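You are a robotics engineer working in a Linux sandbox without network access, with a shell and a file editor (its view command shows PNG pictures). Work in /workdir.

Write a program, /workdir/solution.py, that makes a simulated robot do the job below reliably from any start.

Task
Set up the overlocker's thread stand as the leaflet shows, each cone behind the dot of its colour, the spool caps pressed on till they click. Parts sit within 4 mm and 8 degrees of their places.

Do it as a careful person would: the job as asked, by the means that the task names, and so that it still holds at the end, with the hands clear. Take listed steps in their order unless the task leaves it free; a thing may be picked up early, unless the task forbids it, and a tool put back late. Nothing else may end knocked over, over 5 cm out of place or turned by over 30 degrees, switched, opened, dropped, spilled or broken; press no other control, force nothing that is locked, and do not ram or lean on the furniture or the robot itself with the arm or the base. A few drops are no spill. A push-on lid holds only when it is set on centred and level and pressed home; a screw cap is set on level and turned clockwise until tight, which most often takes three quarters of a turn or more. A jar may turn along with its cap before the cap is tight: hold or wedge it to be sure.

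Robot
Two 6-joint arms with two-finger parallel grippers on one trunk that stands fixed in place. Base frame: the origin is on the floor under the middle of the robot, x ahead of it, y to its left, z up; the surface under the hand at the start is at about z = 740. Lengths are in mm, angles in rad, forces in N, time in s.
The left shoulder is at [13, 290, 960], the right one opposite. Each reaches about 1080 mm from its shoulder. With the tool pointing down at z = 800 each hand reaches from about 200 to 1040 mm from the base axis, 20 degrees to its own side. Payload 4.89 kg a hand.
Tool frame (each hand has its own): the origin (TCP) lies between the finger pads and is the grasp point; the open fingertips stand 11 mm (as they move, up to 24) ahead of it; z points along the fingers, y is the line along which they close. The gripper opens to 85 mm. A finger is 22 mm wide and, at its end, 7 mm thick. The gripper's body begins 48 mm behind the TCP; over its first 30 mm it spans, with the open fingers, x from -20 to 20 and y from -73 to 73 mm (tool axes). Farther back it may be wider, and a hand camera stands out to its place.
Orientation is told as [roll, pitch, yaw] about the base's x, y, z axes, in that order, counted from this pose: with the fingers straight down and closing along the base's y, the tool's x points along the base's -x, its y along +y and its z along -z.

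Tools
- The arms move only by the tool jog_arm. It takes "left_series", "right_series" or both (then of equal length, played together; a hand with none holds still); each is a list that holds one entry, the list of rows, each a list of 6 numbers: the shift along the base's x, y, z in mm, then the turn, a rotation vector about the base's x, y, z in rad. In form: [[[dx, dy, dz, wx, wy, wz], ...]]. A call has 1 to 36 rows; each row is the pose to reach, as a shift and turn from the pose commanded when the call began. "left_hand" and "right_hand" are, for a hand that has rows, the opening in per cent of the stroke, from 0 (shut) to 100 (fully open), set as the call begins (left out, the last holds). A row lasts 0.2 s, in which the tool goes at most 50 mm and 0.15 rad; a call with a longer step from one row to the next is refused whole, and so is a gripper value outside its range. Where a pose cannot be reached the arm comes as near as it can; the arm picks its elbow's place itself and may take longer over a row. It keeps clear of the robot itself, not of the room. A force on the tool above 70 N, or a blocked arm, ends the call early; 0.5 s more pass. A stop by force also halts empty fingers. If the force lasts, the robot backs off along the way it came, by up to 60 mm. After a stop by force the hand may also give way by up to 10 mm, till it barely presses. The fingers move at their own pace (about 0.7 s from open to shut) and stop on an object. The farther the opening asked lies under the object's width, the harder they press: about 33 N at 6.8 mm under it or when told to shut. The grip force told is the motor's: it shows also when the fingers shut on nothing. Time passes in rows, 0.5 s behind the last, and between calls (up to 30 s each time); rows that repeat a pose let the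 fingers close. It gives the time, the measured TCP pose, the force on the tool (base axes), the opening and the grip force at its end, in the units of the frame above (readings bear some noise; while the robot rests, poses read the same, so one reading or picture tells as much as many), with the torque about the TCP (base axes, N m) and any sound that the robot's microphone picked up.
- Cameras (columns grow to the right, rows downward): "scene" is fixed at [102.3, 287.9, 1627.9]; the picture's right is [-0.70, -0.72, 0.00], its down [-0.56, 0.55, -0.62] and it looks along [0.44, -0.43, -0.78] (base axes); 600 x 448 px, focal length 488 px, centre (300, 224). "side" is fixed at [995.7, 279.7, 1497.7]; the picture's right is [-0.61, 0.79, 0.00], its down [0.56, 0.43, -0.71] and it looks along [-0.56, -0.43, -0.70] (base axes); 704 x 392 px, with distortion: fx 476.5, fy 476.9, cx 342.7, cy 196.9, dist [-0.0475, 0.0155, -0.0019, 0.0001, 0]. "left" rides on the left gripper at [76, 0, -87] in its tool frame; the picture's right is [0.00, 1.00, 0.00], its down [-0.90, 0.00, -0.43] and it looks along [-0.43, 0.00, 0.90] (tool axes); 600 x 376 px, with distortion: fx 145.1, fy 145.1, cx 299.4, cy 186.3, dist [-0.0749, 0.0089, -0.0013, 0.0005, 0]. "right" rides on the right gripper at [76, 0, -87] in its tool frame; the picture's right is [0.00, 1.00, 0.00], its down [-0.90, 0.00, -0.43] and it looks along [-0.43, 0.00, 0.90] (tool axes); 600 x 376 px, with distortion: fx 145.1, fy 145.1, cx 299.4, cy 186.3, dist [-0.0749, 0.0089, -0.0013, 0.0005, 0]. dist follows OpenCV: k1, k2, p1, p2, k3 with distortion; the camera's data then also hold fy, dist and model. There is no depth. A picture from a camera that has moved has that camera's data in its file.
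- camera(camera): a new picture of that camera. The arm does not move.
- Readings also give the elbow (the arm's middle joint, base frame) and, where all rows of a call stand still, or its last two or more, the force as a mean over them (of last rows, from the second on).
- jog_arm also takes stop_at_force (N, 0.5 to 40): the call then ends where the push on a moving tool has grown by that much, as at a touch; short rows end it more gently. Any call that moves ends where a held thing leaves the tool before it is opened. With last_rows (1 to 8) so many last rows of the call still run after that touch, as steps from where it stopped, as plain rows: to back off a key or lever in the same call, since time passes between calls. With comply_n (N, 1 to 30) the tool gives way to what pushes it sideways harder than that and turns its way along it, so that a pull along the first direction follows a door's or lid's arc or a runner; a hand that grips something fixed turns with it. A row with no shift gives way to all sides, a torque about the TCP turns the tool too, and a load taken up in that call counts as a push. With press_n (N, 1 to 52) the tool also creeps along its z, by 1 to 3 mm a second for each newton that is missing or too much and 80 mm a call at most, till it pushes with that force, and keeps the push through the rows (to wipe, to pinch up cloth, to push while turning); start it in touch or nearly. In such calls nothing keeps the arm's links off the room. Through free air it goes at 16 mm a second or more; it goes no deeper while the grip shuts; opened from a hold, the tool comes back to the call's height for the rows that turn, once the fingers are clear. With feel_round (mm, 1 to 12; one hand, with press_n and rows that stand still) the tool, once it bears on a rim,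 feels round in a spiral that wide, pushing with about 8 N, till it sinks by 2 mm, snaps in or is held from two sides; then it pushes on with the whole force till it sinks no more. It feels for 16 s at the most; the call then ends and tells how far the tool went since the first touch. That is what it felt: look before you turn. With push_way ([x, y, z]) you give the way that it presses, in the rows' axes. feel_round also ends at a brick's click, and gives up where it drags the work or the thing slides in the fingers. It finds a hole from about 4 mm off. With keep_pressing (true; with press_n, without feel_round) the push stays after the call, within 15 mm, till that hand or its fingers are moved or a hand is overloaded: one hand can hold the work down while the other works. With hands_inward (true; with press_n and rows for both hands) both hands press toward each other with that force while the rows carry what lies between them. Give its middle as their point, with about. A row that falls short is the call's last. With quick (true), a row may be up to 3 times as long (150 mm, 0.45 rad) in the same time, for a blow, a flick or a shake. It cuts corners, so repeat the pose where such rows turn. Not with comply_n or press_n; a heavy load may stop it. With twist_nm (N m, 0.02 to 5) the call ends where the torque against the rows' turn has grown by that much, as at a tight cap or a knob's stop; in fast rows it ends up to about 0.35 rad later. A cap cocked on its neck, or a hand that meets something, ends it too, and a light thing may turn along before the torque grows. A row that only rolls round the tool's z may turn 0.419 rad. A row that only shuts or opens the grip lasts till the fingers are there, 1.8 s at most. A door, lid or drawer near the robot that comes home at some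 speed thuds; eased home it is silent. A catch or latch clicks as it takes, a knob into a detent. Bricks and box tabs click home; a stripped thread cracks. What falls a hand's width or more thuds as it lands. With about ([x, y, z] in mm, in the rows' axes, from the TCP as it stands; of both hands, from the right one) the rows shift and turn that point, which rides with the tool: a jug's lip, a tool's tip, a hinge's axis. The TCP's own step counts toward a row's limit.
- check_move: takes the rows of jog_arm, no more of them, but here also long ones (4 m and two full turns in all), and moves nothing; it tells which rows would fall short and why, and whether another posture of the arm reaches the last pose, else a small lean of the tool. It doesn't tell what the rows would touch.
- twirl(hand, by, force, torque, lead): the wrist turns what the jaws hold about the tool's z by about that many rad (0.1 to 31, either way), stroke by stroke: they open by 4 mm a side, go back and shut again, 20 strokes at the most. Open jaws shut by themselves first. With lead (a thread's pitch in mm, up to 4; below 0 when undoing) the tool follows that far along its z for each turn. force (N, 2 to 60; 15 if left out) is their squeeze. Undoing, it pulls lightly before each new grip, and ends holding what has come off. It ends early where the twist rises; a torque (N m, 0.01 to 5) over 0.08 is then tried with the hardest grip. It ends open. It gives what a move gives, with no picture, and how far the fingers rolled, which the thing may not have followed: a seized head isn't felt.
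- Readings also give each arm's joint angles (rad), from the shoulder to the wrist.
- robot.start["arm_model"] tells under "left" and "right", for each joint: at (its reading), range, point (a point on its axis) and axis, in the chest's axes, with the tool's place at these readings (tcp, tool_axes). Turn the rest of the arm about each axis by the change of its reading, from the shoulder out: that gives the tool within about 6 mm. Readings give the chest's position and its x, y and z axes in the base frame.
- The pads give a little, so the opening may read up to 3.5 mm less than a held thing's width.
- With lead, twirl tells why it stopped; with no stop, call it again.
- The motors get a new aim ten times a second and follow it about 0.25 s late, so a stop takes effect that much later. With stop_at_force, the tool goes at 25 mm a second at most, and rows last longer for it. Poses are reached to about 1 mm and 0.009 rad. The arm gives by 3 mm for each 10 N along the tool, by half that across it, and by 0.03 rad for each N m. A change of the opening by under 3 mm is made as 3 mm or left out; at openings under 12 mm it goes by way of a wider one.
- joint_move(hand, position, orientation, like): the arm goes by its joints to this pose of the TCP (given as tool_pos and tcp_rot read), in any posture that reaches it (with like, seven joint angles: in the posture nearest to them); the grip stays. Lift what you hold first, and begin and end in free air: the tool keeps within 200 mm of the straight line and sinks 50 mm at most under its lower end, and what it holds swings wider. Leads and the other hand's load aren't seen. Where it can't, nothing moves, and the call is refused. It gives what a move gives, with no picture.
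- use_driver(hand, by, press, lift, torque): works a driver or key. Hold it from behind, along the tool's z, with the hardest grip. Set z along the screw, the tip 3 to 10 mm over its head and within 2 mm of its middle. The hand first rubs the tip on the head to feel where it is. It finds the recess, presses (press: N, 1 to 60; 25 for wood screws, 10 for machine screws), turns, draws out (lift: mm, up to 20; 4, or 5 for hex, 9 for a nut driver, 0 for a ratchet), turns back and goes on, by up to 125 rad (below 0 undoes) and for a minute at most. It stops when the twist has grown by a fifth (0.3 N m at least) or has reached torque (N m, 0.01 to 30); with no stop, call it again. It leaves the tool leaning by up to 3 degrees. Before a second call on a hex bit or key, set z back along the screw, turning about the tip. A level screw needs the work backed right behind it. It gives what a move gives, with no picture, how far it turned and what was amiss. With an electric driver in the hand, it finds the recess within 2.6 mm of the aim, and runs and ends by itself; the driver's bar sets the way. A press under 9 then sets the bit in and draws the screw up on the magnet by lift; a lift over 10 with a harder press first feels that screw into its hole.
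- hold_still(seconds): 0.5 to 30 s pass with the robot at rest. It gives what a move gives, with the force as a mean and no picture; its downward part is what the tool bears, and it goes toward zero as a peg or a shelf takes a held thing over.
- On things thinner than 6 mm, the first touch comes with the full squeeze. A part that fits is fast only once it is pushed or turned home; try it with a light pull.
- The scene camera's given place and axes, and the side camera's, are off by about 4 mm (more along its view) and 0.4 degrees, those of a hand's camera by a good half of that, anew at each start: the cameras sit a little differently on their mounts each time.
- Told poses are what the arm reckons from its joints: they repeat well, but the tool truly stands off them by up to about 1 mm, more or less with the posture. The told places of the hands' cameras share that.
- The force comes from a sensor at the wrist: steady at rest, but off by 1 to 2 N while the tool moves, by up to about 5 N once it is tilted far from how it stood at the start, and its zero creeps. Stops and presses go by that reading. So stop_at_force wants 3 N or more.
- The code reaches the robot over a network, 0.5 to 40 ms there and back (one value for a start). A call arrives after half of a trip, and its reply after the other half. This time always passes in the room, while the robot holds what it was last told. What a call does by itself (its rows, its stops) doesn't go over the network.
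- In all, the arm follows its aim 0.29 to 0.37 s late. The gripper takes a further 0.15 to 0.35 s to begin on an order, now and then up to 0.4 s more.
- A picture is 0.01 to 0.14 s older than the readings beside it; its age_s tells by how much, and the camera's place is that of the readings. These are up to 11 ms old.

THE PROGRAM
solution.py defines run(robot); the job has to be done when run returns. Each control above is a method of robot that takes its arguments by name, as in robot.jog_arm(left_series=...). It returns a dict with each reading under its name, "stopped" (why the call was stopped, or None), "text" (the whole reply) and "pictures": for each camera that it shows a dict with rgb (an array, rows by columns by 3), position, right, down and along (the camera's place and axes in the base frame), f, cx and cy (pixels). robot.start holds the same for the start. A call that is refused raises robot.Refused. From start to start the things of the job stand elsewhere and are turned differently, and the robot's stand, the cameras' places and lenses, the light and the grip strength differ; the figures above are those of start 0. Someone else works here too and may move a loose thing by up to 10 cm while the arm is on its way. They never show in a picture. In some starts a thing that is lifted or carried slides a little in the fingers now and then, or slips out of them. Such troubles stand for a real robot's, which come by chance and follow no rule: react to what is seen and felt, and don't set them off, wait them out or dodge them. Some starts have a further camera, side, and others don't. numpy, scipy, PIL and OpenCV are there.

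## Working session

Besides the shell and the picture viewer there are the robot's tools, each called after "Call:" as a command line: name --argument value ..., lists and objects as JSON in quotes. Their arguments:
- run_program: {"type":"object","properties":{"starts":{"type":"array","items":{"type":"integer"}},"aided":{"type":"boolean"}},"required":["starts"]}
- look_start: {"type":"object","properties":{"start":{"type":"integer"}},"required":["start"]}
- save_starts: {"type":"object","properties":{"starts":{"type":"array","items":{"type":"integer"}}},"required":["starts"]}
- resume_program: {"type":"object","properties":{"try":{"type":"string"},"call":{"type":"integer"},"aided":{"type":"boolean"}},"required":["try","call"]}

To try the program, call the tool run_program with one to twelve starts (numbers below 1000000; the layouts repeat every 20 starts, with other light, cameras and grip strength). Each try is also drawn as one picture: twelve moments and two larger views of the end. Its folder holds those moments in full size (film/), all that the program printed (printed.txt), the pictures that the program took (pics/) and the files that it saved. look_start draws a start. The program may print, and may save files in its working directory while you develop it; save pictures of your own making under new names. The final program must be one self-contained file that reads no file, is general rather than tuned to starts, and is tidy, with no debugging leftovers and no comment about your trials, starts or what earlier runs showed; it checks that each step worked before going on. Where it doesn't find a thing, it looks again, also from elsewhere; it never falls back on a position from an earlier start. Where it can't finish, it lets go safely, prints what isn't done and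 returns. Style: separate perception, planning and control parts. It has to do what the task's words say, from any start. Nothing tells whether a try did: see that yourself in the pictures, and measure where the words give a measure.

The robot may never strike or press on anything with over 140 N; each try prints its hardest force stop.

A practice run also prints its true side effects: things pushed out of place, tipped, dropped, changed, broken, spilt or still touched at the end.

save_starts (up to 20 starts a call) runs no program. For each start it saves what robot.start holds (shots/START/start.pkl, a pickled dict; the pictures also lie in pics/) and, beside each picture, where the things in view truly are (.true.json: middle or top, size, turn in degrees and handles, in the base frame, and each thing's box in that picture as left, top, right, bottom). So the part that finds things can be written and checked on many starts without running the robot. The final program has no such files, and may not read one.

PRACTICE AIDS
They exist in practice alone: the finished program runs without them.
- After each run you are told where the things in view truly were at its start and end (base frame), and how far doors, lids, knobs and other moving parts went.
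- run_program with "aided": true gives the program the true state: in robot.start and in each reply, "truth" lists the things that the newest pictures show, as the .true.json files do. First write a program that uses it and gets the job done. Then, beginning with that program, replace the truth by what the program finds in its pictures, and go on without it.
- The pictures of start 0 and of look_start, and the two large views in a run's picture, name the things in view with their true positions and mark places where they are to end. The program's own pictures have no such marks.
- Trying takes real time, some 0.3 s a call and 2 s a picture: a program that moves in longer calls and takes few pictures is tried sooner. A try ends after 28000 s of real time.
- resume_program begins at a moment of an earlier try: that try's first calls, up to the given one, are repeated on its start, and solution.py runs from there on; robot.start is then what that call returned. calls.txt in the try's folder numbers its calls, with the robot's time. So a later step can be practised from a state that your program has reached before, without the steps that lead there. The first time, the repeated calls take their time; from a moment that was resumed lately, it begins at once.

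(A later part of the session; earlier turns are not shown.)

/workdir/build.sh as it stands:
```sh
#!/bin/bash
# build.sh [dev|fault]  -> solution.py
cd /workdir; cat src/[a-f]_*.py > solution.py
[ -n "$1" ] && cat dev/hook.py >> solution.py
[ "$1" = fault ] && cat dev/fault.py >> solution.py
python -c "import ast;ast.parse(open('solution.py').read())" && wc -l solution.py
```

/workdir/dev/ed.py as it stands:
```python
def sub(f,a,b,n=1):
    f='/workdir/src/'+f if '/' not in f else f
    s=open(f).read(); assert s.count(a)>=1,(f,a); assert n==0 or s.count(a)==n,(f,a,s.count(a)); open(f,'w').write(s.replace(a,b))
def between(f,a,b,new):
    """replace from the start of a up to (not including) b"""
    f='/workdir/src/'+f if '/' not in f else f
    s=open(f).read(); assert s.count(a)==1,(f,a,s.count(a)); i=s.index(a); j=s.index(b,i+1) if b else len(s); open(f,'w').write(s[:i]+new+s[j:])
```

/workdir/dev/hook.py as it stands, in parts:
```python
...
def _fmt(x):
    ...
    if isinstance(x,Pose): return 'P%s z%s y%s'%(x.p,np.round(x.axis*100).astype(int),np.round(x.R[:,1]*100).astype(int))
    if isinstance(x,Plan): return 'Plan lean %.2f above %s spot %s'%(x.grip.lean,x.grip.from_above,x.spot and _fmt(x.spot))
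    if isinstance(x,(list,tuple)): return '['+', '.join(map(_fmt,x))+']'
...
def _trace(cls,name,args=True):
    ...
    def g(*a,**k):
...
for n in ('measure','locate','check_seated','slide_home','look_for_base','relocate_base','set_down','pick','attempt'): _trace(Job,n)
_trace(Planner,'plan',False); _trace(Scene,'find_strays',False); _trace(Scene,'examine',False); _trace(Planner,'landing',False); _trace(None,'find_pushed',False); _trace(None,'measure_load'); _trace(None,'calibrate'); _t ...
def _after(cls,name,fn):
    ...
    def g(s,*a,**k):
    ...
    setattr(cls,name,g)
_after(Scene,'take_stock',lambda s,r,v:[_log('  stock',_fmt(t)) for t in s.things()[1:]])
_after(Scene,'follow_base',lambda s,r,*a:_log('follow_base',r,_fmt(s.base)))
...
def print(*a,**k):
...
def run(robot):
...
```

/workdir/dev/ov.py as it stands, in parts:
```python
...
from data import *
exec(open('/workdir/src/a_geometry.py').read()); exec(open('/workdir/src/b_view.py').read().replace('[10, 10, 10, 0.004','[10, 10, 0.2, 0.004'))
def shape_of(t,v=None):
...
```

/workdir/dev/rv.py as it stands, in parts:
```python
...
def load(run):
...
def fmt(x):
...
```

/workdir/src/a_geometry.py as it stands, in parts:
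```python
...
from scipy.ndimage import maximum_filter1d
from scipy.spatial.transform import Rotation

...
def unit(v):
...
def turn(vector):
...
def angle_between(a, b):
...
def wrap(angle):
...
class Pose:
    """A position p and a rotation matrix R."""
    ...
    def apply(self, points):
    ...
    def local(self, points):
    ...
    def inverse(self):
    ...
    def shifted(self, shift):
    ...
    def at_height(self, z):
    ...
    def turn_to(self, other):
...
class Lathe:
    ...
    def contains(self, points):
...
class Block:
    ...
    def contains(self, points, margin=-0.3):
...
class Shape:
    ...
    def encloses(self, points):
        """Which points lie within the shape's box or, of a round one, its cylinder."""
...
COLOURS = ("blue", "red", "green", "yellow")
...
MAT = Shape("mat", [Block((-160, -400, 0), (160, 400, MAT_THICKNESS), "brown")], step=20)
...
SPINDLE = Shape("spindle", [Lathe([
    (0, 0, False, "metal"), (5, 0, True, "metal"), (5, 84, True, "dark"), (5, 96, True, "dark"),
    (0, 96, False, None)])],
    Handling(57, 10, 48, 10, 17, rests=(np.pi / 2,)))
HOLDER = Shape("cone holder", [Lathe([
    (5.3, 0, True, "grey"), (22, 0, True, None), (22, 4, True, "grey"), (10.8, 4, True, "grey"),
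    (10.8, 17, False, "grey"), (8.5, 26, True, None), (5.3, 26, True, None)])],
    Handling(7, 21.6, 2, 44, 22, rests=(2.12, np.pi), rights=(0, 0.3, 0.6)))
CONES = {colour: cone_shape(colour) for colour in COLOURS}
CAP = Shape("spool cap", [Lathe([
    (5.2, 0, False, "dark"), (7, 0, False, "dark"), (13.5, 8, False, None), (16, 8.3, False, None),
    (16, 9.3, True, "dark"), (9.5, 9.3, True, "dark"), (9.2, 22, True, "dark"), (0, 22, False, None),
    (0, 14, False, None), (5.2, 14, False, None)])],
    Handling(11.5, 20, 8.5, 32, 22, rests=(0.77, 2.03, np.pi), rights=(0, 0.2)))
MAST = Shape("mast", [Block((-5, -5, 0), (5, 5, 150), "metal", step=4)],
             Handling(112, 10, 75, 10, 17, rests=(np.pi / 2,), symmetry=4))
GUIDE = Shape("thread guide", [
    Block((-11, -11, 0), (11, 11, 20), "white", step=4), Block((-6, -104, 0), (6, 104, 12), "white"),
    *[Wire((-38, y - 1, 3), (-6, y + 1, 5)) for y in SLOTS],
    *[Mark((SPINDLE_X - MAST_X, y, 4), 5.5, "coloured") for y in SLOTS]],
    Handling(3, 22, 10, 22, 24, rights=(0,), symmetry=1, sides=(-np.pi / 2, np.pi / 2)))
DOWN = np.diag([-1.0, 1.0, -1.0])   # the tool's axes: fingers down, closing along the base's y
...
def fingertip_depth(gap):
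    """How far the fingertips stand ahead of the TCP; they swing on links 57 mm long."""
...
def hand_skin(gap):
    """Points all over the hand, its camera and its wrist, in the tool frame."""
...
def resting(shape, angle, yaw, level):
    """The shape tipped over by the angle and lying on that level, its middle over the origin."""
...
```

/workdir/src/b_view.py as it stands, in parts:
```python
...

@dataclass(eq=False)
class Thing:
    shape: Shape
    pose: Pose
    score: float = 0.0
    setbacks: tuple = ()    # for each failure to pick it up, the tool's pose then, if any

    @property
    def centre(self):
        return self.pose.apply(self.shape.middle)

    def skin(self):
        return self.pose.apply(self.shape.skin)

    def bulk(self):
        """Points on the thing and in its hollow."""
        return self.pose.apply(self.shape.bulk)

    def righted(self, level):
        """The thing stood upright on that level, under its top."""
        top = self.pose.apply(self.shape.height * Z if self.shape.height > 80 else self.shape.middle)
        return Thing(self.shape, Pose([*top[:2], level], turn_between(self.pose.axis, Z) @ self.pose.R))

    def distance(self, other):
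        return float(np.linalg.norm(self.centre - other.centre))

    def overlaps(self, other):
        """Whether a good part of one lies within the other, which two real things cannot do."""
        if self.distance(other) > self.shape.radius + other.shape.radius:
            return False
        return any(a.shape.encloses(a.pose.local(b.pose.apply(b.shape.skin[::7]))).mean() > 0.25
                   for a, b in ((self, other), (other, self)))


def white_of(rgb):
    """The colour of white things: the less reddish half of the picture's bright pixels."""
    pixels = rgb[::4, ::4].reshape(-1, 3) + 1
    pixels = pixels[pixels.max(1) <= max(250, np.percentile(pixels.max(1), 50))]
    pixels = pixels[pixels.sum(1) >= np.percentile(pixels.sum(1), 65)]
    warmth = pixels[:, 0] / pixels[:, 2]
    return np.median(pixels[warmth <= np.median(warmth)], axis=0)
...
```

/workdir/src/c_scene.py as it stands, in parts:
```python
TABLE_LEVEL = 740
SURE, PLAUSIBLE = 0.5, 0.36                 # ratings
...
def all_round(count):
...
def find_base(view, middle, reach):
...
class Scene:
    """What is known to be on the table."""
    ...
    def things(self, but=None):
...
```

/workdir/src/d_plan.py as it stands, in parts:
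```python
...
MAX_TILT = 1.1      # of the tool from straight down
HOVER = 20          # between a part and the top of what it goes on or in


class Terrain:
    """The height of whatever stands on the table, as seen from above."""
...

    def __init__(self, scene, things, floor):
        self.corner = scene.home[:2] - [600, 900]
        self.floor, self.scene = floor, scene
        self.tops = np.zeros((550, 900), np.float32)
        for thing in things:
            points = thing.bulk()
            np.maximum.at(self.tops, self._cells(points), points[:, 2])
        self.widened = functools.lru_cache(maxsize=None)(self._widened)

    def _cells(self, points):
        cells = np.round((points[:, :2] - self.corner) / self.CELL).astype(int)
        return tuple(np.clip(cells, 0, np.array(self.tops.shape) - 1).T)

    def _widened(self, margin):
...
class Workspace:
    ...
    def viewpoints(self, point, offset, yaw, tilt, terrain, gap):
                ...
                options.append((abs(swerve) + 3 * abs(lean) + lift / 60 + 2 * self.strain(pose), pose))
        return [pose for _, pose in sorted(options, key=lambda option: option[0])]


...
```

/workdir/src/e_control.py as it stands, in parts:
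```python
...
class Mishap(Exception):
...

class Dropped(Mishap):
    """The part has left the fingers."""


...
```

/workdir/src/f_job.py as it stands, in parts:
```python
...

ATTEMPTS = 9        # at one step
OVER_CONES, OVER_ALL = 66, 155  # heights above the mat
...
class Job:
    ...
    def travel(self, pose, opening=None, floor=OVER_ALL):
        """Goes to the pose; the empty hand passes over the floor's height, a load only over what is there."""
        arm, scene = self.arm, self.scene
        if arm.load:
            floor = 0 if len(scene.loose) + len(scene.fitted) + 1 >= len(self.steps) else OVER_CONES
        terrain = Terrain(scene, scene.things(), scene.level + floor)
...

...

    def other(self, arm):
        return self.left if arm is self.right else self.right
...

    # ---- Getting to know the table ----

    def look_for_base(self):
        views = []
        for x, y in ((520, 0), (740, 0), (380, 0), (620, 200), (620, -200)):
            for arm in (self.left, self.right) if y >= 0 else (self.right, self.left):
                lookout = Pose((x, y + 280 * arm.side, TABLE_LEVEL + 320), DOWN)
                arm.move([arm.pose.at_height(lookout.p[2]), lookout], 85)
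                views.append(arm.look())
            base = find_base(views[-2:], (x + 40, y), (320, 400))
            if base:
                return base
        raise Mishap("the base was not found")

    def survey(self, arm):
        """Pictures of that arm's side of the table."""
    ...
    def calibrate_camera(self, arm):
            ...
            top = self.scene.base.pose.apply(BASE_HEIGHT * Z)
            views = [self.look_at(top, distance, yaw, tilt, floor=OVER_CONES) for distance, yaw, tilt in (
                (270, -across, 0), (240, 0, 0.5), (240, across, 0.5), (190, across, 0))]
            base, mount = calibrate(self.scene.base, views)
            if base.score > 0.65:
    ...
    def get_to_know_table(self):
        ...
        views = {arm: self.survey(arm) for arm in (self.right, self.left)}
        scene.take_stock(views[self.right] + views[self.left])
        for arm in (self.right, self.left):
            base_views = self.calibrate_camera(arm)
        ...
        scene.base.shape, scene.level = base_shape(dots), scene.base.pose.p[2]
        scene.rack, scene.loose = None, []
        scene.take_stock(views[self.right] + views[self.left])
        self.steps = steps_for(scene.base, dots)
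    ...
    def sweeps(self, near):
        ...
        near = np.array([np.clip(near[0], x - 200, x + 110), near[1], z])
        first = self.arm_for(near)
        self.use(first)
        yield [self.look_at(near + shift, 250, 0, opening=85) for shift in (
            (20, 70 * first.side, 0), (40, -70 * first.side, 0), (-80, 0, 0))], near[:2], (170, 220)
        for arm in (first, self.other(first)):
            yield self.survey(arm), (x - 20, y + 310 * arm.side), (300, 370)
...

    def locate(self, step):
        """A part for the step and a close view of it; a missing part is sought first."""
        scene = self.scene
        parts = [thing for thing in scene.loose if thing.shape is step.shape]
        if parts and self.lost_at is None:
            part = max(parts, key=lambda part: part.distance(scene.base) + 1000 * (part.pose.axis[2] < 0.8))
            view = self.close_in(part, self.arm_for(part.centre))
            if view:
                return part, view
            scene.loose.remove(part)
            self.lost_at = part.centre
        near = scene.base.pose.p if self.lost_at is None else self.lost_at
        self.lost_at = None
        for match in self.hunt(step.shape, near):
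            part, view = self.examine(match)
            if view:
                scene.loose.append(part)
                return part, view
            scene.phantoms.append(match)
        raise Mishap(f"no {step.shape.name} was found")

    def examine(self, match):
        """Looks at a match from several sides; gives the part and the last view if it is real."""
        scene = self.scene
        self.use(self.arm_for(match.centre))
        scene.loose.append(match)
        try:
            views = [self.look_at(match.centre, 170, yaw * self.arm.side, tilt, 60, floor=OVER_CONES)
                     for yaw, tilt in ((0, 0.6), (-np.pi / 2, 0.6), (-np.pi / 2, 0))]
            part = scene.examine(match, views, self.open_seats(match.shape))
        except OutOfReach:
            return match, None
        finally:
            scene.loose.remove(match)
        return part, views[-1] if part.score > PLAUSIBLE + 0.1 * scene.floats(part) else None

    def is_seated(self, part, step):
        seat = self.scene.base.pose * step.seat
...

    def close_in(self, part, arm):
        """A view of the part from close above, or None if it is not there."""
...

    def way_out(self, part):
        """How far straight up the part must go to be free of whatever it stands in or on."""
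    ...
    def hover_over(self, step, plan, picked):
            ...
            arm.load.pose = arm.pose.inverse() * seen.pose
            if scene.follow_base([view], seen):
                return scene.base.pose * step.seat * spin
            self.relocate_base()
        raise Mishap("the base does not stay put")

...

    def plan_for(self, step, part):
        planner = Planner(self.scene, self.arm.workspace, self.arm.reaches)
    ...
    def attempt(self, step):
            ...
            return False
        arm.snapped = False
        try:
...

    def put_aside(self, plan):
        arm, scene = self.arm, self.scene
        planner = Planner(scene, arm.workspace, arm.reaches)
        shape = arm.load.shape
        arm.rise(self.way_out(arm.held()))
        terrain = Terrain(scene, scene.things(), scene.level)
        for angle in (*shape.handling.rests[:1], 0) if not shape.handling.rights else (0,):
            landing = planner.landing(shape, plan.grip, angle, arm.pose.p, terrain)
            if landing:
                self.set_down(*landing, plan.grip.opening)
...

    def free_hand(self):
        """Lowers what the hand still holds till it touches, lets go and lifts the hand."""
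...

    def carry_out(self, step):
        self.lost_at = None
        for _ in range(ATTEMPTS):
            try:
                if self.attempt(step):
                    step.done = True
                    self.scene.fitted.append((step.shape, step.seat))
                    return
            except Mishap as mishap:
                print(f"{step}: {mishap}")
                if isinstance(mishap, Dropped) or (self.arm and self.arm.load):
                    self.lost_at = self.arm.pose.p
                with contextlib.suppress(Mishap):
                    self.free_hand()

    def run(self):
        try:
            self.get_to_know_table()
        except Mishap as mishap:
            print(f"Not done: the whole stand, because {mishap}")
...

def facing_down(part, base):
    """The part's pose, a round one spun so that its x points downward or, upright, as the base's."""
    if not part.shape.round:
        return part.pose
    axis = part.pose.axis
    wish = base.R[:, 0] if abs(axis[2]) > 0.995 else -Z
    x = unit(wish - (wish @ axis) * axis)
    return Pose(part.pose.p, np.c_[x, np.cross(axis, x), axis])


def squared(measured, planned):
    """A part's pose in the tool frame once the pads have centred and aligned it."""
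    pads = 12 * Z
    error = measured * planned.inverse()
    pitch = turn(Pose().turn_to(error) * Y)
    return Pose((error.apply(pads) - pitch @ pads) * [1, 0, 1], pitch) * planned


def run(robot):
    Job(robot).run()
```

```bash
cd /workdir && cat > /tmp/e4.py <<'E'
exec(open('dev/ed.py').read())
between('d_plan.py','    def __init__(self, scene, things, floor):','    def _cells(','''    def __init__(self, scene, things, floor):
        self.corner = scene.home[:2] - [600, 900]
        self.floor, self.scene = floor, scene
        self.tops = np.zeros((550, 900), np.float32)
        if scene.mat:
            outline = np.int32(self._cells(scene.mat.skin()))[::-1].T
            cv2.fillConvexPoly(self.tops, cv2.convexHull(outline), float(scene.level))
        for thing in things:
            points = thing.bulk()
            np.maximum.at(self.tops, self._cells(points), points[:, 2])
        self.widened = functools.lru_cache(maxsize=None)(self._widened)

''')
between('d_plan.py','@dataclass(eq=False)\nclass Grip:',None,'''@dataclass(eq=False)
class Grip:
    """A way to hold a part: the tool's pose in the part's frame, but for a spin about its axis."""
    pose: Pose
    width: float
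    opening: float
    lean: float = 0         # of the tool against the part's axis
    from_above: bool = False
    give: float = 3.5       # the jaws may shut that much farther than the width


def grips_for(shape, angle):
    """The grips square to the axis that may suit a part which is at that angle from upright."""
    rules = shape.handling
    for lean, side in itertools.product(np.pi / 16 * np.arange(-15, 17), rules.sides):
        rotation, spin = turn(-lean * Y) @ DOWN, Pose(R=turn(side * Z))
        way, sin, cos = rotation[:, 2], np.sin(lean), np.cos(lean)
        if abs(lean) < MAX_TILT:
            beyond = 12 * abs(sin)
            if angle > 1:
                beyond = min(beyond, rules.width / 2 - 1.2 - 11 * cos)
            tips = np.array([np.sign(lean) * beyond, 0, rules.lowest + 11 * abs(sin)])
            yield Grip(spin * Pose(tips - fingertip_depth(rules.width) * way, rotation),
                       rules.width, rules.width + rules.spare, lean, from_above=True)
        elif rules.rests:
            tips = rules.waist * Z + min(6, rules.girth / 2 - 1.2) * way
            yield Grip(spin * Pose(tips - fingertip_depth(rules.girth) * way, rotation),
                       rules.girth, rules.girth + 20, lean)


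def pinches_for(part):
    """Tool poses that have some stretch of the part between the pads, with its width and a cost."""
    shape, skin = part.shape, part.skin()
    sizes = shape.high - shape.low
    length, lengthwise = sizes.max(), part.pose.R[:, sizes.argmax() if sizes.max() > 60 else 2]
    stations = np.linspace(-1, 1, 9) * (length / 2 - 10) if length > 80 else [0]
    for station, yaw, tilt in itertools.product(stations, all_round(24), (0, -0.4, 0.4, -0.8, 0.8)):
        frame = Pose(part.centre + station * lengthwise, turn(yaw * Z) @ turn(tilt * Y) @ DOWN)
        skew = np.arcsin(min(1, abs(lengthwise @ frame.R[:, 1])))
        skew = skew if length > 80 else min(skew, np.pi / 2 - skew)
        between = frame.local(skin)
        between = between[np.abs(between[:, 0]) < 12]
        if len(between) == 0 or (length > 60 and skew > 0.2):
            continue
        (_, left, near), (_, right, far) = between.min(0), between.max(0)
        width, beyond = round(right - left), min(8, (far - near) / 2)
        if width < 73:
            tool = frame * Pose((0, (left + right) / 2, (near + far) / 2 + beyond - fingertip_depth(width)))
            yield tool, width, beyond, 2 * abs(tilt) + abs(station) / 30 + width / 25 + 3 * skew


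@dataclass
class Plan:
    """Where a part is picked and where it is let go, as tool poses in the part's frame."""
    grip: Grip
    pick: Pose
    place: Pose
    spot: Pose = None   # where it is set down on the mat, if it does not go to its seat


class Planner:
    """Chooses grips for one part that the arm reaches and that keep the hand clear of everything."""

    def __init__(self, scene, workspace, reaches, part):
        self.scene, self.workspace, self.reaches = scene, workspace, reaches
        self.part, self.shape, self.angle = part, part.shape, angle_between(part.pose.axis, Z)
        others = scene.things(but=part)
        self.elsewhere = Terrain(scene, others, scene.table)
        # What the part rests on is no higher than its underside, however that was measured.
        underside = part.skin()[:, 2].min()
        self.around = Terrain(scene, others, min(scene.table, underside))
        self.around.tops[np.abs(self.around.tops - underside) < 3] = underside
        self.pick = functools.lru_cache(maxsize=None)(self._pick)

    def cost(self, tool, grip, terrain, rise):
        """How awkward the tool's pose is; infinite if it will not do."""
        tilt, roll = angle_between(tool.axis, -Z), abs(tool.R[2, 1])
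        if tilt > MAX_TILT or roll > 0.45:
            return np.inf
        strain = max(self.workspace.strain(tool), self.workspace.strain(tool.shifted(rise * Z)))
        skin = tool.apply(np.r_[hand_skin(grip.width), hand_skin(grip.opening)])
        if strain >= 1 or terrain.depth(skin, 2) >= 0:
            return np.inf
        crowding = sum(terrain.depth(skin, margin) > 0 for margin in (4, 8, 14))
        wish = -self.workspace.side * np.pi / 2 + wrap(2 * self.scene.base.pose.yaw) / 2
        swerve = abs(wrap(self.workspace.swing_and_yaw(tool)[1] - wish))
        return 2 * tilt + 6 * roll + crowding + 2 * strain + swerve + max(0, terrain.depth_in_leaflet(skin)) / 15

    def holds(self, pose, grip, terrain, rise=60):
        """The ways to hold the part in that pose with that grip, the best first."""
        holds = [Pose(R=turn(spin * Z)) * grip.pose for spin in all_round(self.shape.handling.symmetry)]
        return cheapest_first((self.cost(pose * hold, grip, terrain, rise), hold) for hold in holds)

    def reachable(self, pose, holds, rise=60):
        return next((hold for hold in holds[:4] if self.reaches(pose * hold, rise)), None)

    def is_untried(self, hold):
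        tool = self.part.pose * hold
        return all(np.linalg.norm(tool.turn_to(failed)) + np.linalg.norm(tool.p - failed.p) / 40 > 0.45
                   for failed in self.part.setbacks if failed)

    def _pick(self, grip):
        holds = self.holds(self.part.pose, grip, self.around)
        return self.reachable(self.part.pose, list(filter(self.is_untried, holds)))

    def grips(self, end):
        """The grips that can turn the part to that angle from upright, the least tilted first."""
        def worst(grip):
            return max(abs(self.angle - abs(grip.lean)) * (self.angle > 0.5), abs(end - abs(grip.lean)))
        return sorted((grip for grip in grips_for(self.shape, self.angle) if worst(grip) < MAX_TILT), key=worst)

    def to_seat(self, seat, rise):
        """A plan that takes the part to its seat in one go, or None."""
        if self.angle > 0.1 and self.shape.handling.rights:     # it may swing in the jaws
            return None
        for grip in self.grips(0):
            holds = self.holds(seat, grip, self.elsewhere, rise) if grip.from_above else []
            place = holds and self.pick(grip) and self.reachable(seat, holds, rise)
            if place:
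                return Plan(grip, self.pick(grip), place)
        return None

    def to_mat(self, near):
        """A plan that sets the part down on a free spot, as nearly upright as may be, or None."""
        rules = self.shape.handling
        lying = [rest for rest in rules.rests if 1 < rest < min(3, self.angle + 0.7)]
        for end in (*rules.rights, *lying):
            for grip in self.grips(end):
                landing = self.pick(grip) and self.landing(grip, end, near)
                if landing:
                    return Plan(grip, self.pick(grip), *landing)
        rests = sorted((*rules.rights[:1], *rules.rests), key=lambda rest: abs(rest - self.angle))
        for grip in self.pinches()[:12]:
            if self.reaches(self.part.pose * grip.pose, 60):
                for end in (*rests[:2], self.angle):
                    landing = self.landing(grip, end, near)
                    if landing:
                        return Plan(grip, grip.pose, *landing)
        return None

    def pinches(self):
        """Makeshift grips for a part that is hemmed in, the best first."""
        part, options = self.part, []
        itself = Terrain(self.scene, [part], 0)
        for tool, width, beyond, cost in pinches_for(part):
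            for opening in (width + 14, width + 7):
                lift = max(0, 1 + self.around.depth(tool.apply(np.r_[hand_skin(width), hand_skin(opening)]), 2))
                raised = tool.shifted(lift * Z)
                grip = Grip(part.pose.inverse() * raised, width, opening, give=0.6 * width)
                if (lift < beyond - 0.5 and self.is_untried(grip.pose)
                        and not itself.is_met(raised.apply(hand_skin(opening)), part)):
                    options.append((cost + lift / 3 + self.cost(raised, grip, self.around, 60), grip))
                    break
        return cheapest_first(options)

    def landing(self, grip, angle, near):
        """A hold and a pose in which the part can be set down on a free piece of the mat, or None."""
        shape, terrain = self.shape, self.elsewhere
        spots = self.scene.mat.pose.apply([(x, y, 0) for x in range(-110, 111, 20) for y in range(-350, 351, 20)])
        spots[:, 2] = self.scene.level

        def awkwardness(spot):
            crowding = sum(terrain.depth(spot[None] + Z, margin) > 0 for margin in (30, 40, 56, 76))
            strain = self.workspace.strain(Pose(spot + 60 * Z, DOWN))
            return 150 * crowding + np.linalg.norm(spot - near) + 300 * strain

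        onward = [other for other in grips_for(shape, angle) if 0.6 < angle - abs(other.lean) < MAX_TILT]
        tried = []
        for spot in sorted(spots, key=awkwardness):
            if len(tried) == 10 or any(np.linalg.norm(spot - other) < 35 for other in tried):
                continue
            tried.append(spot)
            for yaw in np.pi + all_round(8) if shape is not GUIDE else (0, -0.8, 0.8, 1.57):
                pose = resting(shape, angle, yaw, spot[2]).shifted(spot * [1, 1, 0])
                skin = pose.apply(shape.skin)
                if terrain.depth(skin + Z, 10) > 0 or self.scene.ground(skin).min() < spot[2] - 4:
                    continue
                if angle > 1 and not any(self.holds(pose, other, terrain) for other in onward):
                    continue
                hold = self.reachable(pose, self.holds(pose, grip, terrain))
                if hold:
                    return hold, pose
        return None
''')
sub('d_plan.py','''        itself = Terrain(self.scene, [part], 0)
''','')
sub('d_plan.py','''                if (lift < beyond - 0.5 and self.is_untried(grip.pose)
                        and not itself.is_met(raised.apply(hand_skin(opening)), part)):''','''                if lift < beyond - 0.5 and self.is_untried(grip.pose) and self.passes_part(raised, opening):''')
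sub('d_plan.py','''    def landing(self, grip, angle, near):''','''    def passes_part(self, tool, opening):
        """Whether the open hand comes down to that pose without touching the part."""
        trail = tool.apply(hand_skin(opening)) + np.arange(0, 60, 3)[:, None, None] * Z
        return not self.shape.contains(self.part.pose.local(trail)).any()

    def landing(self, grip, angle, near):''')
sub('d_plan.py','''class Terrain:''','''def cheapest_first(options):
    """The items of (cost, item) pairs in the order of their costs, without those of infinite cost."""
    return [item for cost, item in sorted(options, key=lambda option: option[0]) if cost < np.inf]


class Terrain:''')
sub('d_plan.py','        return [pose for _, pose in sorted(options, key=lambda option: option[0])]','        return cheapest_first(options)')

# ---- job
between('f_job.py','    def look_for_base(self):','    def survey(','''    def look_for_base(self):
        for x, y in ((520, 0), (740, 0), (380, 0), (620, 200), (620, -200)):
            views = []
            for arm in (self.left, self.right) if y >= 0 else (self.right, self.left):
                lookout = Pose((x, y + 280 * arm.side, TABLE_LEVEL + 320), DOWN)
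                arm.move([arm.pose.at_height(lookout.p[2]), lookout], 85)
                views.append(arm.look())
            found = [base for view in views if (base := find_base(view, (x + 40, y), (320, 400)))]
            if found:
                return max(found, key=lambda base: base.score)
        raise Mishap("the base was not found")

''')
sub('f_job.py','''            views = [self.look_at(top, distance, yaw, tilt, floor=OVER_CONES) for distance, yaw, tilt in (
                (270, -across, 0), (240, 0, 0.5), (240, across, 0.5), (190, across, 0))]
''','''            floor = OVER_CONES if self.scene.rack else OVER_ALL
            views = [self.look_at(top, distance, yaw, tilt, floor=floor) for distance, yaw, tilt in (
                (270, -across, 0), (240, 0, 0.5), (240, across, 0.5), (190, across, 0))]
''')
sub('f_job.py','''        scene.take_stock(views[self.right] + views[self.left])
        for arm in (self.right, self.left):''','''        if not scene.find_rack(views[self.left]):
            scene.find_rack(views[self.right])
        for arm in (self.right, self.left):''')
sub('f_job.py','''        scene.rack, scene.loose = None, []
''','')
between('f_job.py','    def locate(self, step):','    def is_seated(','''    def locate(self, step):
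        """A part for the step; one that has gone missing is sought first."""
        scene = self.scene
        parts = [thing for thing in scene.loose if thing.shape is step.shape]
        if parts and self.lost_at is None:
            return min(parts, key=lambda part: (len(part.setbacks), part.pose.axis[2] > 0.8,
                                                -part.distance(scene.base)))
        near = scene.base.pose.p if self.lost_at is None else self.lost_at
        self.lost_at = None
        for match in self.hunt(step.shape, near):
            part = self.examine(match)
            if part:
                scene.loose.append(foot_toward(part, near) if part.shape is MAST else part)
                return scene.loose[-1]
            scene.phantoms.append(match)
        raise NotFound(f"no {step.shape.name} was found")

    def examine(self, match):
        """Looks at a match from several sides; gives the part if it is real."""
        scene = self.scene
        scene.loose.append(match)
        try:
            for arm in self.arms_for(match.centre):
                self.use(arm)
                with contextlib.suppress(OutOfReach):
                    views = [self.look_at(match.centre, 170, yaw * arm.side, tilt, 60, floor=OVER_CONES)
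                             for yaw, tilt in ((0, 0.6), (-np.pi / 2, 0.6), (-np.pi / 2, 0))]
                    part = scene.examine(match, views, self.open_seats(match.shape))
                    return part if part.score > PLAUSIBLE else None
        finally:
            scene.loose.remove(match)
        return None

''')
between('f_job.py','    def close_in(','    def way_out(','''    def forget(self, part):
        """Notes that the part is not where, or not how, it was thought to be."""
        self.scene.loose.remove(part)
        self.lost_at = part.pose.p

    def close_in(self, part):
        """Measures the part from close above; gives that view."""
        rules, tall = part.shape.handling, part.shape.height * abs(part.pose.axis[2])
        view = self.look_at(part.centre, 150 + tall / 2, opening=rules.width + rules.spare,
                            aside=40 * (part.shape is MAST), floor=OVER_CONES)
        if not self.measure(part, [view], 4):
            self.forget(part)
            raise Mishap(f"the {part.shape.name} is no longer there")
        return view

    def prepare(self, part, step=None, near=None):
        """Closes in with an arm that can take the part to the step's seat or to the mat.

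        Gives the plan and the close view, or twice None.
        """
        for arm in self.arms_for(part.centre):
            self.use(arm)
            with contextlib.suppress(OutOfReach):
                view = self.close_in(part)
                part.pose = facing_down(part, self.scene.base.pose)
                planner = Planner(self.scene, arm.workspace, arm.reaches, part)
                plan = step and planner.to_seat(self.scene.base.pose * step.seat, step.entry + HOVER + 10)
                plan = plan or planner.to_mat(part.centre if near is None else near)
                if plan:
                    return plan, view
        return None, None

    def pick(self, part, plan, view):
        arm, grip = self.arm, plan.grip
        tips = (part.pose * plan.pick).apply(fingertip_depth(grip.opening) * Z)
        reach = part.skin()[:, 2].max() if part.shape is not GUIDE else part.centre[2] + 10
        hover = max(40, reach - tips[2] + 20)
        self.travel((part.pose * plan.pick).shifted(hover * Z), grip.opening, floor=0)
        views = [view, arm.look()]
        if not self.measure(part, views, 1.5):
            raise Mishap(f"the {part.shape.name} has moved")
        target = part.pose * plan.pick
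        arm.aim(target.shifted(hover * Z), tolerance=0.7)
        if arm.lower(arm.pose.p[2] - target.p[2], TOUCH):
            if arm.pose.p[2] > target.p[2] + 4:
                part.setbacks += (target,)
                raise Mishap(f"the fingers met something over the {part.shape.name}")
            arm.rise(2)
        if not self.measure(part, [*views, arm.look()], 1.5):
            raise Mishap(f"the {part.shape.name} has moved")
        before = arm.pose.inverse() * part.pose
        if not -grip.give < arm.shut() - grip.width < 2:
            part.setbacks += (target,)
            if len(part.setbacks) > 1:
                self.forget(part)
                self.scene.phantoms.append(part)
            raise Mishap(f"the jaws shut to {arm.gap:.0f} mm on the {part.shape.name}")
        self.scene.loose.remove(part)
        arm.load, arm.width = Thing(part.shape, squared(before, plan.pick.inverse())), arm.gap
        arm.rise(self.way_out(part), step=12)

''')
sub('f_job.py','''        arm, scene = self.arm, self.scene
        for _ in range(4):
            spin''','''        arm, scene, confirmed = self.arm, self.scene, False
        for _ in range(4):
            spin''')
sub('f_job.py','''            if scene.follow_base([view], seen):
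                return scene.base.pose * step.seat * spin
            self.relocate_base()
''','''            if scene.follow_base([view], seen) or confirmed:
                return scene.base.pose * step.seat * spin
            before = scene.base.centre
            self.relocate_base()
            confirmed = np.linalg.norm(scene.base.centre - before) < 2
''')
between('f_job.py','    def plan_for(self, step, part):','        arm.snapped = False','''    def make_room(self, part):
        """Takes away the nearest loose neighbour of a part that cannot be gripped; a twin may go first."""
        part.setbacks += (None,)
        others = [thing for thing in self.scene.loose if thing is not part]
        if any(other.shape is part.shape and not other.setbacks for other in others):
            return
        for other in sorted(others, key=part.gap_to):
            if part.gap_to(other) < 90 and not (other.shape in (SPINDLE, MAST) and other.pose.axis[2] > 0.95):
                away = part.centre + 200 * unit((other.centre - part.centre) * [1, 1, 0])
                plan, view = self.prepare(other, near=away)
                if plan:
                    self.pick(other, plan, view)
                    self.set_down(plan.place, plan.spot, plan.grip.opening)
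                    return
        self.forget(part)
        raise Mishap(f"no grip suits the {part.shape.name}")

    def attempt(self, step):
        """Takes a part to its seat, or at least a stage toward that; tells whether it is seated."""
        scene = self.scene
        part = self.locate(step)
        if self.is_seated(part, step) and step.shape is not CAP:
            scene.loose.remove(part)
            return True
        plan, view = self.prepare(part, step)
        if plan is None:
            self.make_room(part)
            return False
        arm = self.arm
        self.pick(part, plan, view)
        if plan.spot:
            self.set_down(plan.place, plan.spot, plan.grip.opening)
            return False
''')
between('f_job.py','    def put_aside(','    def free_hand(','''    def put_aside(self, plan):
        arm, rules = self.arm, self.arm.load.shape.handling
        arm.rise(self.way_out(arm.held()))
        planner = Planner(self.scene, arm.workspace, arm.reaches, arm.held())
        landing = planner.landing(plan.grip, (rules.rights or rules.rests)[0], arm.pose.p)
        if landing:
            self.set_down(*landing, plan.grip.opening)

''')
between('f_job.py','    def carry_out(','    def run(self):','''    def carry_out(self, step):
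        self.lost_at, vain_hunts = None, 0
        for _ in range(ATTEMPTS):
            try:
                if self.attempt(step):
                    step.done = True
                    self.scene.fitted.append((step.shape, step.seat))
                    return
            except Mishap as mishap:
                print(f"{step}: {mishap}")
                if isinstance(mishap, Dropped) or (self.arm and self.arm.load):
                    self.lost_at = self.arm.pose.p
                with contextlib.suppress(Mishap):
                    self.free_hand()
                vain_hunts += isinstance(mishap, NotFound)
                if vain_hunts == 3:
                    return

''')
sub('f_job.py','ATTEMPTS = 9 ','ATTEMPTS = 14')
between('f_job.py','    def other(self, arm):','    # ---- Getting to know','''    def arms_for(self, point):
        """Both arms, the better suited first."""
        aside = point[1] - self.scene.base.pose.p[1]
        if self.arm and abs(aside) < 60 and point[0] > 380:
            left_first = self.arm is self.left
        else:
            left_first = aside > -60 if point[0] > 380 else point[1] > 0
        return (self.left, self.right) if left_first else (self.right, self.left)

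''')
sub('f_job.py','''        first = self.arm_for(near)
''','''        first, second = self.arms_for(near)
''')
sub('f_job.py','for arm in (first, self.other(first)):','for arm in (first, second):')
between('f_job.py','def facing_down(','def squared(','''def facing_down(part, base):
    """The part's pose, spun so that its x points downward or, if it is round and upright, as the base's."""
    axis = part.pose.axis
    if not part.shape.round and (part.shape is GUIDE or axis[2] > 0.9):
        return part.pose
    wish = base.R[:, 0] if abs(axis[2]) > 0.995 else -Z
    x = unit(wish - (wish @ axis) * axis)
    return Pose(part.pose.p, np.c_[x, np.cross(axis, x), axis])


def foot_toward(rod, point):
    """A fallen rod with two like ends, taken to have toppled away from the point."""
    top = rod.pose.apply(rod.shape.height * Z)
    nearer = np.linalg.norm((top - point)[:2]) < np.linalg.norm((rod.pose.p - point)[:2])
    if rod.pose.axis[2] < -0.5 or (rod.pose.axis[2] < 0.5 and nearer):
        return Thing(rod.shape, Pose(top, rod.pose.R @ turn(np.pi * X)), rod.score)
    return rod


''')
sub('e_control.py','class Dropped(Mishap):','''class NotFound(Mishap):
    """No picture shows the part."""


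class Dropped(Mishap):''')
sub('b_view.py','''    def overlaps(self, other):''','''    def gap_to(self, other):
        """How near the two come, seen from above."""
        return float(cKDTree(self.skin()[:, :2]).query(other.skin()[::5, :2])[0].min())

    def overlaps(self, other):''')
sub('a_geometry.py','from scipy.spatial.transform','from scipy.spatial import cKDTree\nfrom scipy.spatial.transform')
sub('dev/hook.py',"_trace(Planner,'plan',False);","_trace(Planner,'to_seat',False); _trace(Planner,'to_mat',False); _trace(Job,'make_room');")
sub('dev/hook.py',"return 'Plan lean %.2f above %s spot %s'%(x.grip.lean,x.grip.from_above,","return 'Plan lean %.2f above %s w %.0f give %.1f spot %s'%(x.grip.lean,x.grip.from_above,x.grip.width,x.grip.give,")
sub('dev/hook.py',"for t in s.things()[1:]])","for t in s.things()[1:]+[s.mat]])")
E
python /tmp/e4.py && ./build.sh dev && grep -n "arm_for\|self.other\|\.floats\|\.mat" src/*.py
```

```text
2007 solution.py
src/a_geometry.py:180:        self.material = material
src/a_geometry.py:193:        if not self.material:
src/a_geometry.py:200:                   np.full(len(points), self.material))
src/a_geometry.py:215:        self.material = material
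src/a_geometry.py:230:        if self.material:
src/a_geometry.py:232:            yield points, np.tile(Z, (len(points), 1)), np.full(len(points), self.material)
src/b_view.py:261:                rows.append((slopes, *view.match(points, normals, reach)))
src/b_view.py:281:                         *view.match(points, normals, reach)))
src/c_scene.py:61:        self.base, self.mat, self.rack = base, None, None
src/c_scene.py:87:        for thing in filter(None, (self.mat, self.rack, self.base)):
src/c_scene.py:125:        self.mat = max(fits, key=lambda mat: mat.score)
src/c_scene.py:126:        self.leaflet_x = self.mat.skin()[:, 0].max() + 20
src/c_scene.py:173:        views = [view.without([self.mat, *others]) for view in views]
src/c_scene.py:175:        found = [thing for thing in found if -200 < self.mat.pose.local(thing.centre)[0] < 230]
src/c_scene.py:191:        views = [view.without([self.mat, *others]) for view in views]
src/d_plan.py:24:        if scene.mat:
src/d_plan.py:25:            outline = np.int32(self._cells(scene.mat.skin()))[::-1].T
src/d_plan.py:283:        spots = self.scene.mat.pose.apply([(x, y, 0) for x in range(-110, 111, 20) for y in range(-350, 351, 20)])
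```

```bash
cd /workdir && cat > dev/cover.py <<'E'
exec(open('/workdir/dev/rv.py').read())
import collections
rng=np.random.default_rng(int(sys.argv[3]) if len(sys.argv)>3 else 0)
run=sys.argv[1]; N=int(sys.argv[2])
L=load(run); T=things([l for l in L if len(l['things'])>=19][-1] if 0 else L[17])
WS={1:Workspace((60,420,960-0),1),-1:Workspace((60,-420,960),-1)}
st=pickle.load(open('/workdir/shots/0/start.pkl','rb'))
WS={s:Workspace(np.add(st['arm_model'][n]['point'][0],st['chest position']),s) for s,n in ((1,'left'),(-1,'right'))}
def scene_at(k):
    sc=Scene(T[0]); sc.rack=T[1]; sc.loose=list(T[2:]); sc.mat=Thing(MAT,Pose(sc.rack.pose.p+[-100,-275,-9])); sc.leaflet_x=sc.mat.pose.p[0]+180
    steps=steps_for(sc.base,COLOURS)
    for i,s in enumerate(steps[:k+1]):
        c=[t for t in sc.loose if t.shape is s.shape]
        src=max(c,key=lambda t:t.distance(sc.base)) if c else None
        if src: sc.loose.remove(src)
        if i<k: sc.fitted.append((s.shape,s.seat))
    return sc,steps[k],src
stat=collections.defaultdict(collections.Counter)
for n in range(N):
    k=int(rng.integers(17)); sc,step,src=scene_at(k)
    if src is None: continue
    sh=step.shape; seat=sc.base.pose*step.seat
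    for _ in range(100):
        p=src.pose.p+(seat.p-src.pose.p)*rng.random()+rng.normal(0,35,3)
        a=rng.choice([r for r in sh.handling.rests if not(sh in CONES.values() and r>3)]); lv=sc.ground(p[None])[0]
        part=Thing(sh,resting(sh,a,rng.random()*6.28,lv).shifted(p*[1,1,0])); sk=part.skin()
        if (sc.ground(sk)!=lv).mean()>0.0 and lv!=sc.level+24: continue
        if any(o.shape.encloses(o.pose.local(sk+2*Z)).any() for o in sc.things() if o.shape is not GUIDE): continue
        if any(o.shape.contains(o.pose.local(sk-2*Z)).any() or part.shape.encloses(part.pose.local(o.skin())).any() for o in sc.things() if o.shape is GUIDE): continue
        if sc.mat.pose.local(p)[0]<-180: continue
        break
    sc.loose.append(part); seq=[]; t0=time.time(); p0=fmt(part)
    for _ in range(5):
        part.pose=facing_down(part,sc.base.pose); plan=None
        for s in ((1,-1) if part.centre[1]>sc.base.pose.p[1]-60 else (-1,1)):
            pl=Planner(sc,WS[s],lambda *a:True,part)
            plan=pl.to_seat(seat,step.entry+30) or pl.to_mat(part.centre)
            if plan: break
        if not plan:
            nb=sorted((round(part.gap_to(o)),o.shape.name[-7:]) for o in sc.things(but=part))[:3]
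            seq.append('NONE'); print(p0,seq,nb); break
        if not plan.spot: seq.append('seat'); break
        e=angle_between(plan.spot.axis,Z); seq.append(('pinch' if plan.grip.give!=3.5 else 'lay')+'%.1f'%e)
        part.pose=plan.spot if e>0.7 else part.__class__(sh,plan.spot).righted(sc.level).pose
    stat[sh.name.split()[-1]+' %.1f'%a][' '.join(seq)]+=1
    if time.time()-t0>8: print('slow',round(time.time()-t0),p0,seq)
for k in sorted(stat): print(k,dict(stat[k]))
E
(timeout 550 python dev/cover.py 013_start4 120 1 > /tmp/c1.txt 2>&1 &) ; timeout 550 python dev/cover.py 012_start2 120 2 > /tmp/c2.txt 2>&1; sleep 10; cat /tmp/c1.txt /tmp/c2.txt
```

```text
spindle@[568.6 130.7 754. ] ax[ 10 100   0] s0.00 ['NONE'] [(2, 'rack'), (12, 'base'), (17, 'mast')]
spindle@[559.9  16.6 754. ] ax[   3 -100    0] s0.00 ['NONE'] [(6, 'base'), (61, 'rack'), (74, 'mast')]
spool cap@[520.1  29.7 786.8] ax[-73  52 -44] s0.00 ['NONE'] [(0, 'base'), (5, 'ow cone'), (7, ' holder')]
red cone@[502.7 134.3 769.6] ax[ 14 -99  -7] s0.00 ['NONE'] [(3, 'rack'), (5, 'base'), (15, 'mast')]
cap 0.8 {'lay0.0 seat': 7, 'pinch0.8 lay0.0 seat': 1}
cap 2.0 {'lay2.0 lay2.0 lay2.0 lay2.0 lay2.0': 5, 'NONE': 1, 'pinch2.0 lay2.0 lay2.0 lay2.0 lay2.0': 2}
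cap 3.1 {'lay2.0 lay2.0 lay2.0 lay2.0 lay2.0': 11}
cone 1.6 {'lay0.2 seat': 10, 'lay1.6 lay0.0 seat': 9, 'lay0.0 seat': 7, 'pinch1.6 lay0.2 seat': 1, 'pinch1.6 lay0.0 seat': 1, 'lay1.6 lay0.2 seat': 1, 'NONE': 1}
holder 2.1 {'lay0.6 seat': 6, 'lay2.1 lay0.6 seat': 4, 'pinch2.1 lay0.6 seat': 1}
holder 3.1 {'lay2.1 lay0.6 seat': 20}
mast 1.6 {'pinch1.6 seat': 2, 'seat': 4}
spindle 1.6 {'seat': 16, 'NONE': 2, 'lay1.6 seat': 7, 'pinch1.6 seat': 1}
spool cap@[ 409.2 -237.5  783.9] ax[   0    0 -100] s0.00 ['NONE'] [(0, 'base'), (7, ' holder'), (7, 'ed cone')]
blue cone@[344.6 106.4 770.4] ax[-85  52  -7] s0.00 ['NONE'] [(9, 'ed cone'), (16, 'ow cone'), (19, 'en cone')]
cap 0.8 {'lay0.0 seat': 7, 'pinch0.8 lay0.0 seat': 3}
cap 2.0 {'lay2.0 lay2.0 lay2.0 lay2.0 lay2.0': 6, 'pinch2.0 lay2.0 lay2.0 lay2.0 lay2.0': 2}
cap 3.1 {'lay2.0 lay2.0 lay2.0 lay2.0 lay2.0': 5, 'NONE': 1}
cone 1.6 {'lay0.2 seat': 8, 'pinch1.6 lay1.6 lay0.0 seat': 1, 'pinch1.6 lay0.0 seat': 1, 'lay0.0 seat': 10, 'lay1.6 lay0.0 seat': 3, 'NONE': 1}
holder 2.1 {'lay0.6 seat': 11, 'lay2.1 lay0.6 seat': 3, 'lay2.1 lay2.1 lay0.6 seat': 4}
holder 3.1 {'lay2.1 lay0.6 seat': 15, 'lay2.1 lay2.1 lay0.6 seat': 2}
mast 1.6 {'seat': 4, 'pinch1.6 seat': 1}
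spindle 1.6 {'seat': 22, 'pinch1.6 pinch1.6 seat': 6, 'lay1.6 seat': 1, 'lay1.6 pinch1.6 seat': 2, 'pinch1.6 seat': 1}
```

```bash
cd /workdir && cat > /tmp/e5.py <<'E'
exec(open('dev/ed.py').read())
between('d_plan.py','        elif rules.rests:','def pinches_for(','''        elif rules.rests:
            for beyond, across in ((6, 0), (4, 0), (4, 3 * np.sign(lean))):
                tips = rules.waist * Z + min(beyond, rules.girth / 2 - 1.2) * way + across * np.cross(way, Y)
                yield Grip(spin * Pose(tips - fingertip_depth(rules.girth) * way, rotation),
                           rules.girth, rules.girth + 20, lean)


def tip_clearance(shape, grip, angle):
    """How high the fingertips are over the ground when the part rests at that angle, leaning to the tool."""
    up = np.array([-np.sign(grip.lean) * np.sin(angle), 0, np.cos(angle)])
    corners = grip.pose.apply([(x, 0, fingertip_depth(grip.width)) for x in (-11, 11)])
    return (corners @ up).min() - (shape.skin @ up).min()


def turning_grips(shape, angle, end):
    """The grips that can turn a part from one angle against upright to another, the least tilted first."""
    options = []
    for grip in grips_for(shape, angle):
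        tilt = max(abs(angle - abs(grip.lean)) * (angle > 0.5), abs(end - abs(grip.lean)))
        if tilt < MAX_TILT and tip_clearance(shape, grip, end) > -LAST_DROP:
            if angle < 1 or tip_clearance(shape, grip, angle) > 0.8:
                options.append((tilt, grip))
    return cheapest_first(options)


def ends_for(shape, angle):
    """The angles at which a part that is now at that angle may be set down, the most useful first."""
    rules = shape.handling
    return (*rules.rights, *[rest for rest in rules.rests if rest < min(3, angle + 0.7)])


''')
between('d_plan.py','    def grips(self, end):','    def to_seat(','')
sub('d_plan.py','for grip in self.grips(0):','for grip in turning_grips(self.shape, self.angle, 0):')
sub('d_plan.py','''        lying = [rest for rest in rules.rests if 1 < rest < min(3, self.angle + 0.7)]
        for end in (*rules.rights, *lying):
            for grip in self.grips(end):''','''        for end in ends_for(self.shape, self.angle):
            for grip in turning_grips(self.shape, self.angle, end):''')
sub('d_plan.py','''        onward = [other for other in grips_for(shape, angle) if 0.6 < angle - abs(other.lean) < MAX_TILT]
''','''        onward = [other for end in (0, *ends_for(shape, angle)) if end < angle - 0.7
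                  for other in turning_grips(shape, angle, end)]
''')
sub('d_plan.py','hold = self.reachable(pose, self.holds(pose, grip, terrain))','hold = self.reachable(pose, self.holds(pose.shifted(LAST_DROP * Z), grip, terrain))')
sub('d_plan.py','HOVER = 20 ','LAST_DROP = 2.5     # a part may be let go that high over the mat\nHOVER = 20 ')
sub('a_geometry.py','rests=(0.77, 2.03, np.pi), rights=(0, 0.2))','rests=(0.77, 2.03, np.pi), rights=(0, 0.35))')
sub('f_job.py','''        if self.arm and abs(aside) < 60 and point[0] > 380:
''','''        if self.arm and (np.linalg.norm((point - self.arm.pose.p)[:2]) < 120 or (abs(aside) < 60 and point[0] > 380)):
''')
sub('dev/cover.py',"for s in ((1,-1) if part.centre[1]>sc.base.pose.p[1]-60 else (-1,1)):","for s in ((s,-s) if seq else (1,-1) if part.centre[1]>sc.base.pose.p[1]-60 else (-1,1)):")
E
python /tmp/e5.py; cat > /tmp/t6.py <<'E'
exec(open('dev/rv.py').read())
for sh in (CAP,HOLDER,CONES['red'],SPINDLE,MAST):
    for a in sh.handling.rests:
        for e in (0,*ends_for(sh,a)):
            G=[g for g in turning_grips(sh,a,e) if g.lean>=0]
            print(sh.name,round(a,2),e,[(round(g.lean,2),'A' if g.from_above else 'W',round(tip_clearance(sh,g,a),1),round(tip_clearance(sh,g,e),1)) for g in G[:5]])
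E
python /tmp/t6.py | sed 's/np.float64//g; s/[()]//g'
```

```text
spool cap 0.77 0 [0.39, 'A', 9.2, 11.5, 0.2, 'A', 7.4, 11.5, 0.59, 'A', 11.2, 11.5, 0.0, 'A', 8.3, 11.5, 0.79, 'A', 12.9, 11.5]
spool cap 0.77 0 [0.39, 'A', 9.2, 11.5, 0.2, 'A', 7.4, 11.5, 0.59, 'A', 11.2, 11.5, 0.0, 'A', 8.3, 11.5, 0.79, 'A', 12.9, 11.5]
spool cap 0.77 0.35 [0.59, 'A', 11.2, 14.1, 0.39, 'A', 9.2, 15.1, 0.79, 'A', 12.9, 13.0, 0.2, 'A', 7.4, 12.7, 0.98, 'A', 10.7, 11.9]
spool cap 0.77 0.77 [0.79, 'A', 12.9, 12.9, 0.59, 'A', 11.2, 11.2, 0.98, 'A', 10.7, 10.7, 0.39, 'A', 9.2, 9.2, 1.18, 'W', 1.4, 1.4]
spool cap 2.03 0 []
spool cap 2.03 0 []
spool cap 2.03 0.35 [1.18, 'W', 2.5, -1.8, 1.18, 'W', 3.8, -0.4, 1.18, 'W', 1.5, 1.8, 1.37, 'W', 3.2, -2.1, 1.37, 'W', 4.8, -1.1]
spool cap 2.03 0.77 [1.37, 'W', 3.2, 0.1, 1.37, 'W', 4.8, 1.7, 1.37, 'W', 3.0, 3.4, 1.57, 'W', 4.4, -0.8, 1.57, 'W', 6.2, 0.6]
spool cap 2.03 2.03 [1.96, 'W', 8.0, 8.0, 1.96, 'W', 10.0, 10.0, 1.96, 'W', 9.8, 9.8, 2.16, 'W', 7.3, 7.3, 2.16, 'W', 9.3, 9.3]
spool cap 3.14 0 []
spool cap 3.14 0 []
spool cap 3.14 0.35 []
spool cap 3.14 0.77 []
spool cap 3.14 2.03 [2.55, 'W', 2.4, 4.0, 2.55, 'W', 4.1, 5.7, 2.55, 'W', 2.4, 7.2, 2.75, 'W', 3.7, 2.9, 2.75, 'W', 5.6, 4.4]
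cone holder 2.12 0 []
cone holder 2.12 0 []
cone holder 2.12 0.3 [1.18, 'W', 6.1, -0.3, 1.37, 'W', 7.4, -0.5]
cone holder 2.12 0.6 [1.37, 'W', 7.9, 2.1, 1.37, 'W', 9.4, 3.5, 1.37, 'W', 7.4, 5.6, 1.18, 'W', 7.4, 3.0, 1.18, 'W', 8.6, 4.7]
cone holder 2.12 2.12 [2.16, 'W', 13.4, 13.4, 2.16, 'W', 15.4, 15.4, 2.16, 'W', 15.5, 15.5, 1.96, 'W', 12.2, 12.2, 1.96, 'W', 14.1, 14.1]
cone holder 3.14 0 []
cone holder 3.14 0 []
cone holder 3.14 0.3 []
cone holder 3.14 0.6 []
cone holder 3.14 2.12 [2.55, 'W', 12.9, 9.8, 2.55, 'W', 14.6, 11.6, 2.55, 'W', 12.9, 12.8, 2.75, 'W', 14.2, 8.5, 2.75, 'W', 16.1, 10.1]
red cone 1.64 0 [0.79, 'A', 3.2, 34.0, 0.98, 'A', 3.2, 34.0, 0.59, 'A', 3.9, 34.0]
red cone 1.64 0 [0.79, 'A', 3.2, 34.0, 0.98, 'A', 3.2, 34.0, 0.59, 'A', 3.9, 34.0]
red cone 1.64 0.2 [0.98, 'A', 3.2, 37.0, 0.79, 'A', 3.2, 37.7, 1.18, 'W', 10.3, 24.4, 1.18, 'W', 12.1, 25.5, 1.18, 'W', 10.7, 28.0]
red cone 1.64 1.64 [1.57, 'W', 13.8, 13.8, 1.57, 'W', 15.8, 15.8, 1.57, 'W', 15.6, 15.6, 1.77, 'W', 13.2, 13.2, 1.77, 'W', 15.2, 15.2]
red cone 3.14 0 []
red cone 3.14 0 []
red cone 3.14 0.2 []
red cone 3.14 1.64 [2.36, 'W', 21.0, 8.8, 2.36, 'W', 22.4, 10.3, 2.36, 'W', 20.3, 12.3, 2.55, 'W', 21.9, 8.2, 2.55, 'W', 23.6, 9.4]
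spindle 1.57 0 [0.79, 'A', 1.2, 57.0, 0.59, 'A', 1.2, 57.0, 0.98, 'A', 1.2, 57.0]
spindle 1.57 1.5707963267948966 [1.57, 'W', 1.2, 1.2, 1.57, 'W', 1.2, 1.2, 1.57, 'W', 1.2, 1.2, 0.98, 'A', 1.2, 1.2, 0.79, 'A', 1.2, 1.2]
mast 1.57 0 [0.79, 'A', 1.2, 112.0, 0.59, 'A', 1.2, 112.0, 0.98, 'A', 1.2, 112.0]
mast 1.57 1.5707963267948966 [1.57, 'W', 1.2, 1.2, 1.57, 'W', 1.2, 1.2, 1.57, 'W', 1.2, 1.2, 0.98, 'A', 1.2, 1.2, 0.79, 'A', 1.2, 1.2]
```

```bash
cd /workdir && ./build.sh fault
```

```text
2049 solution.py
```

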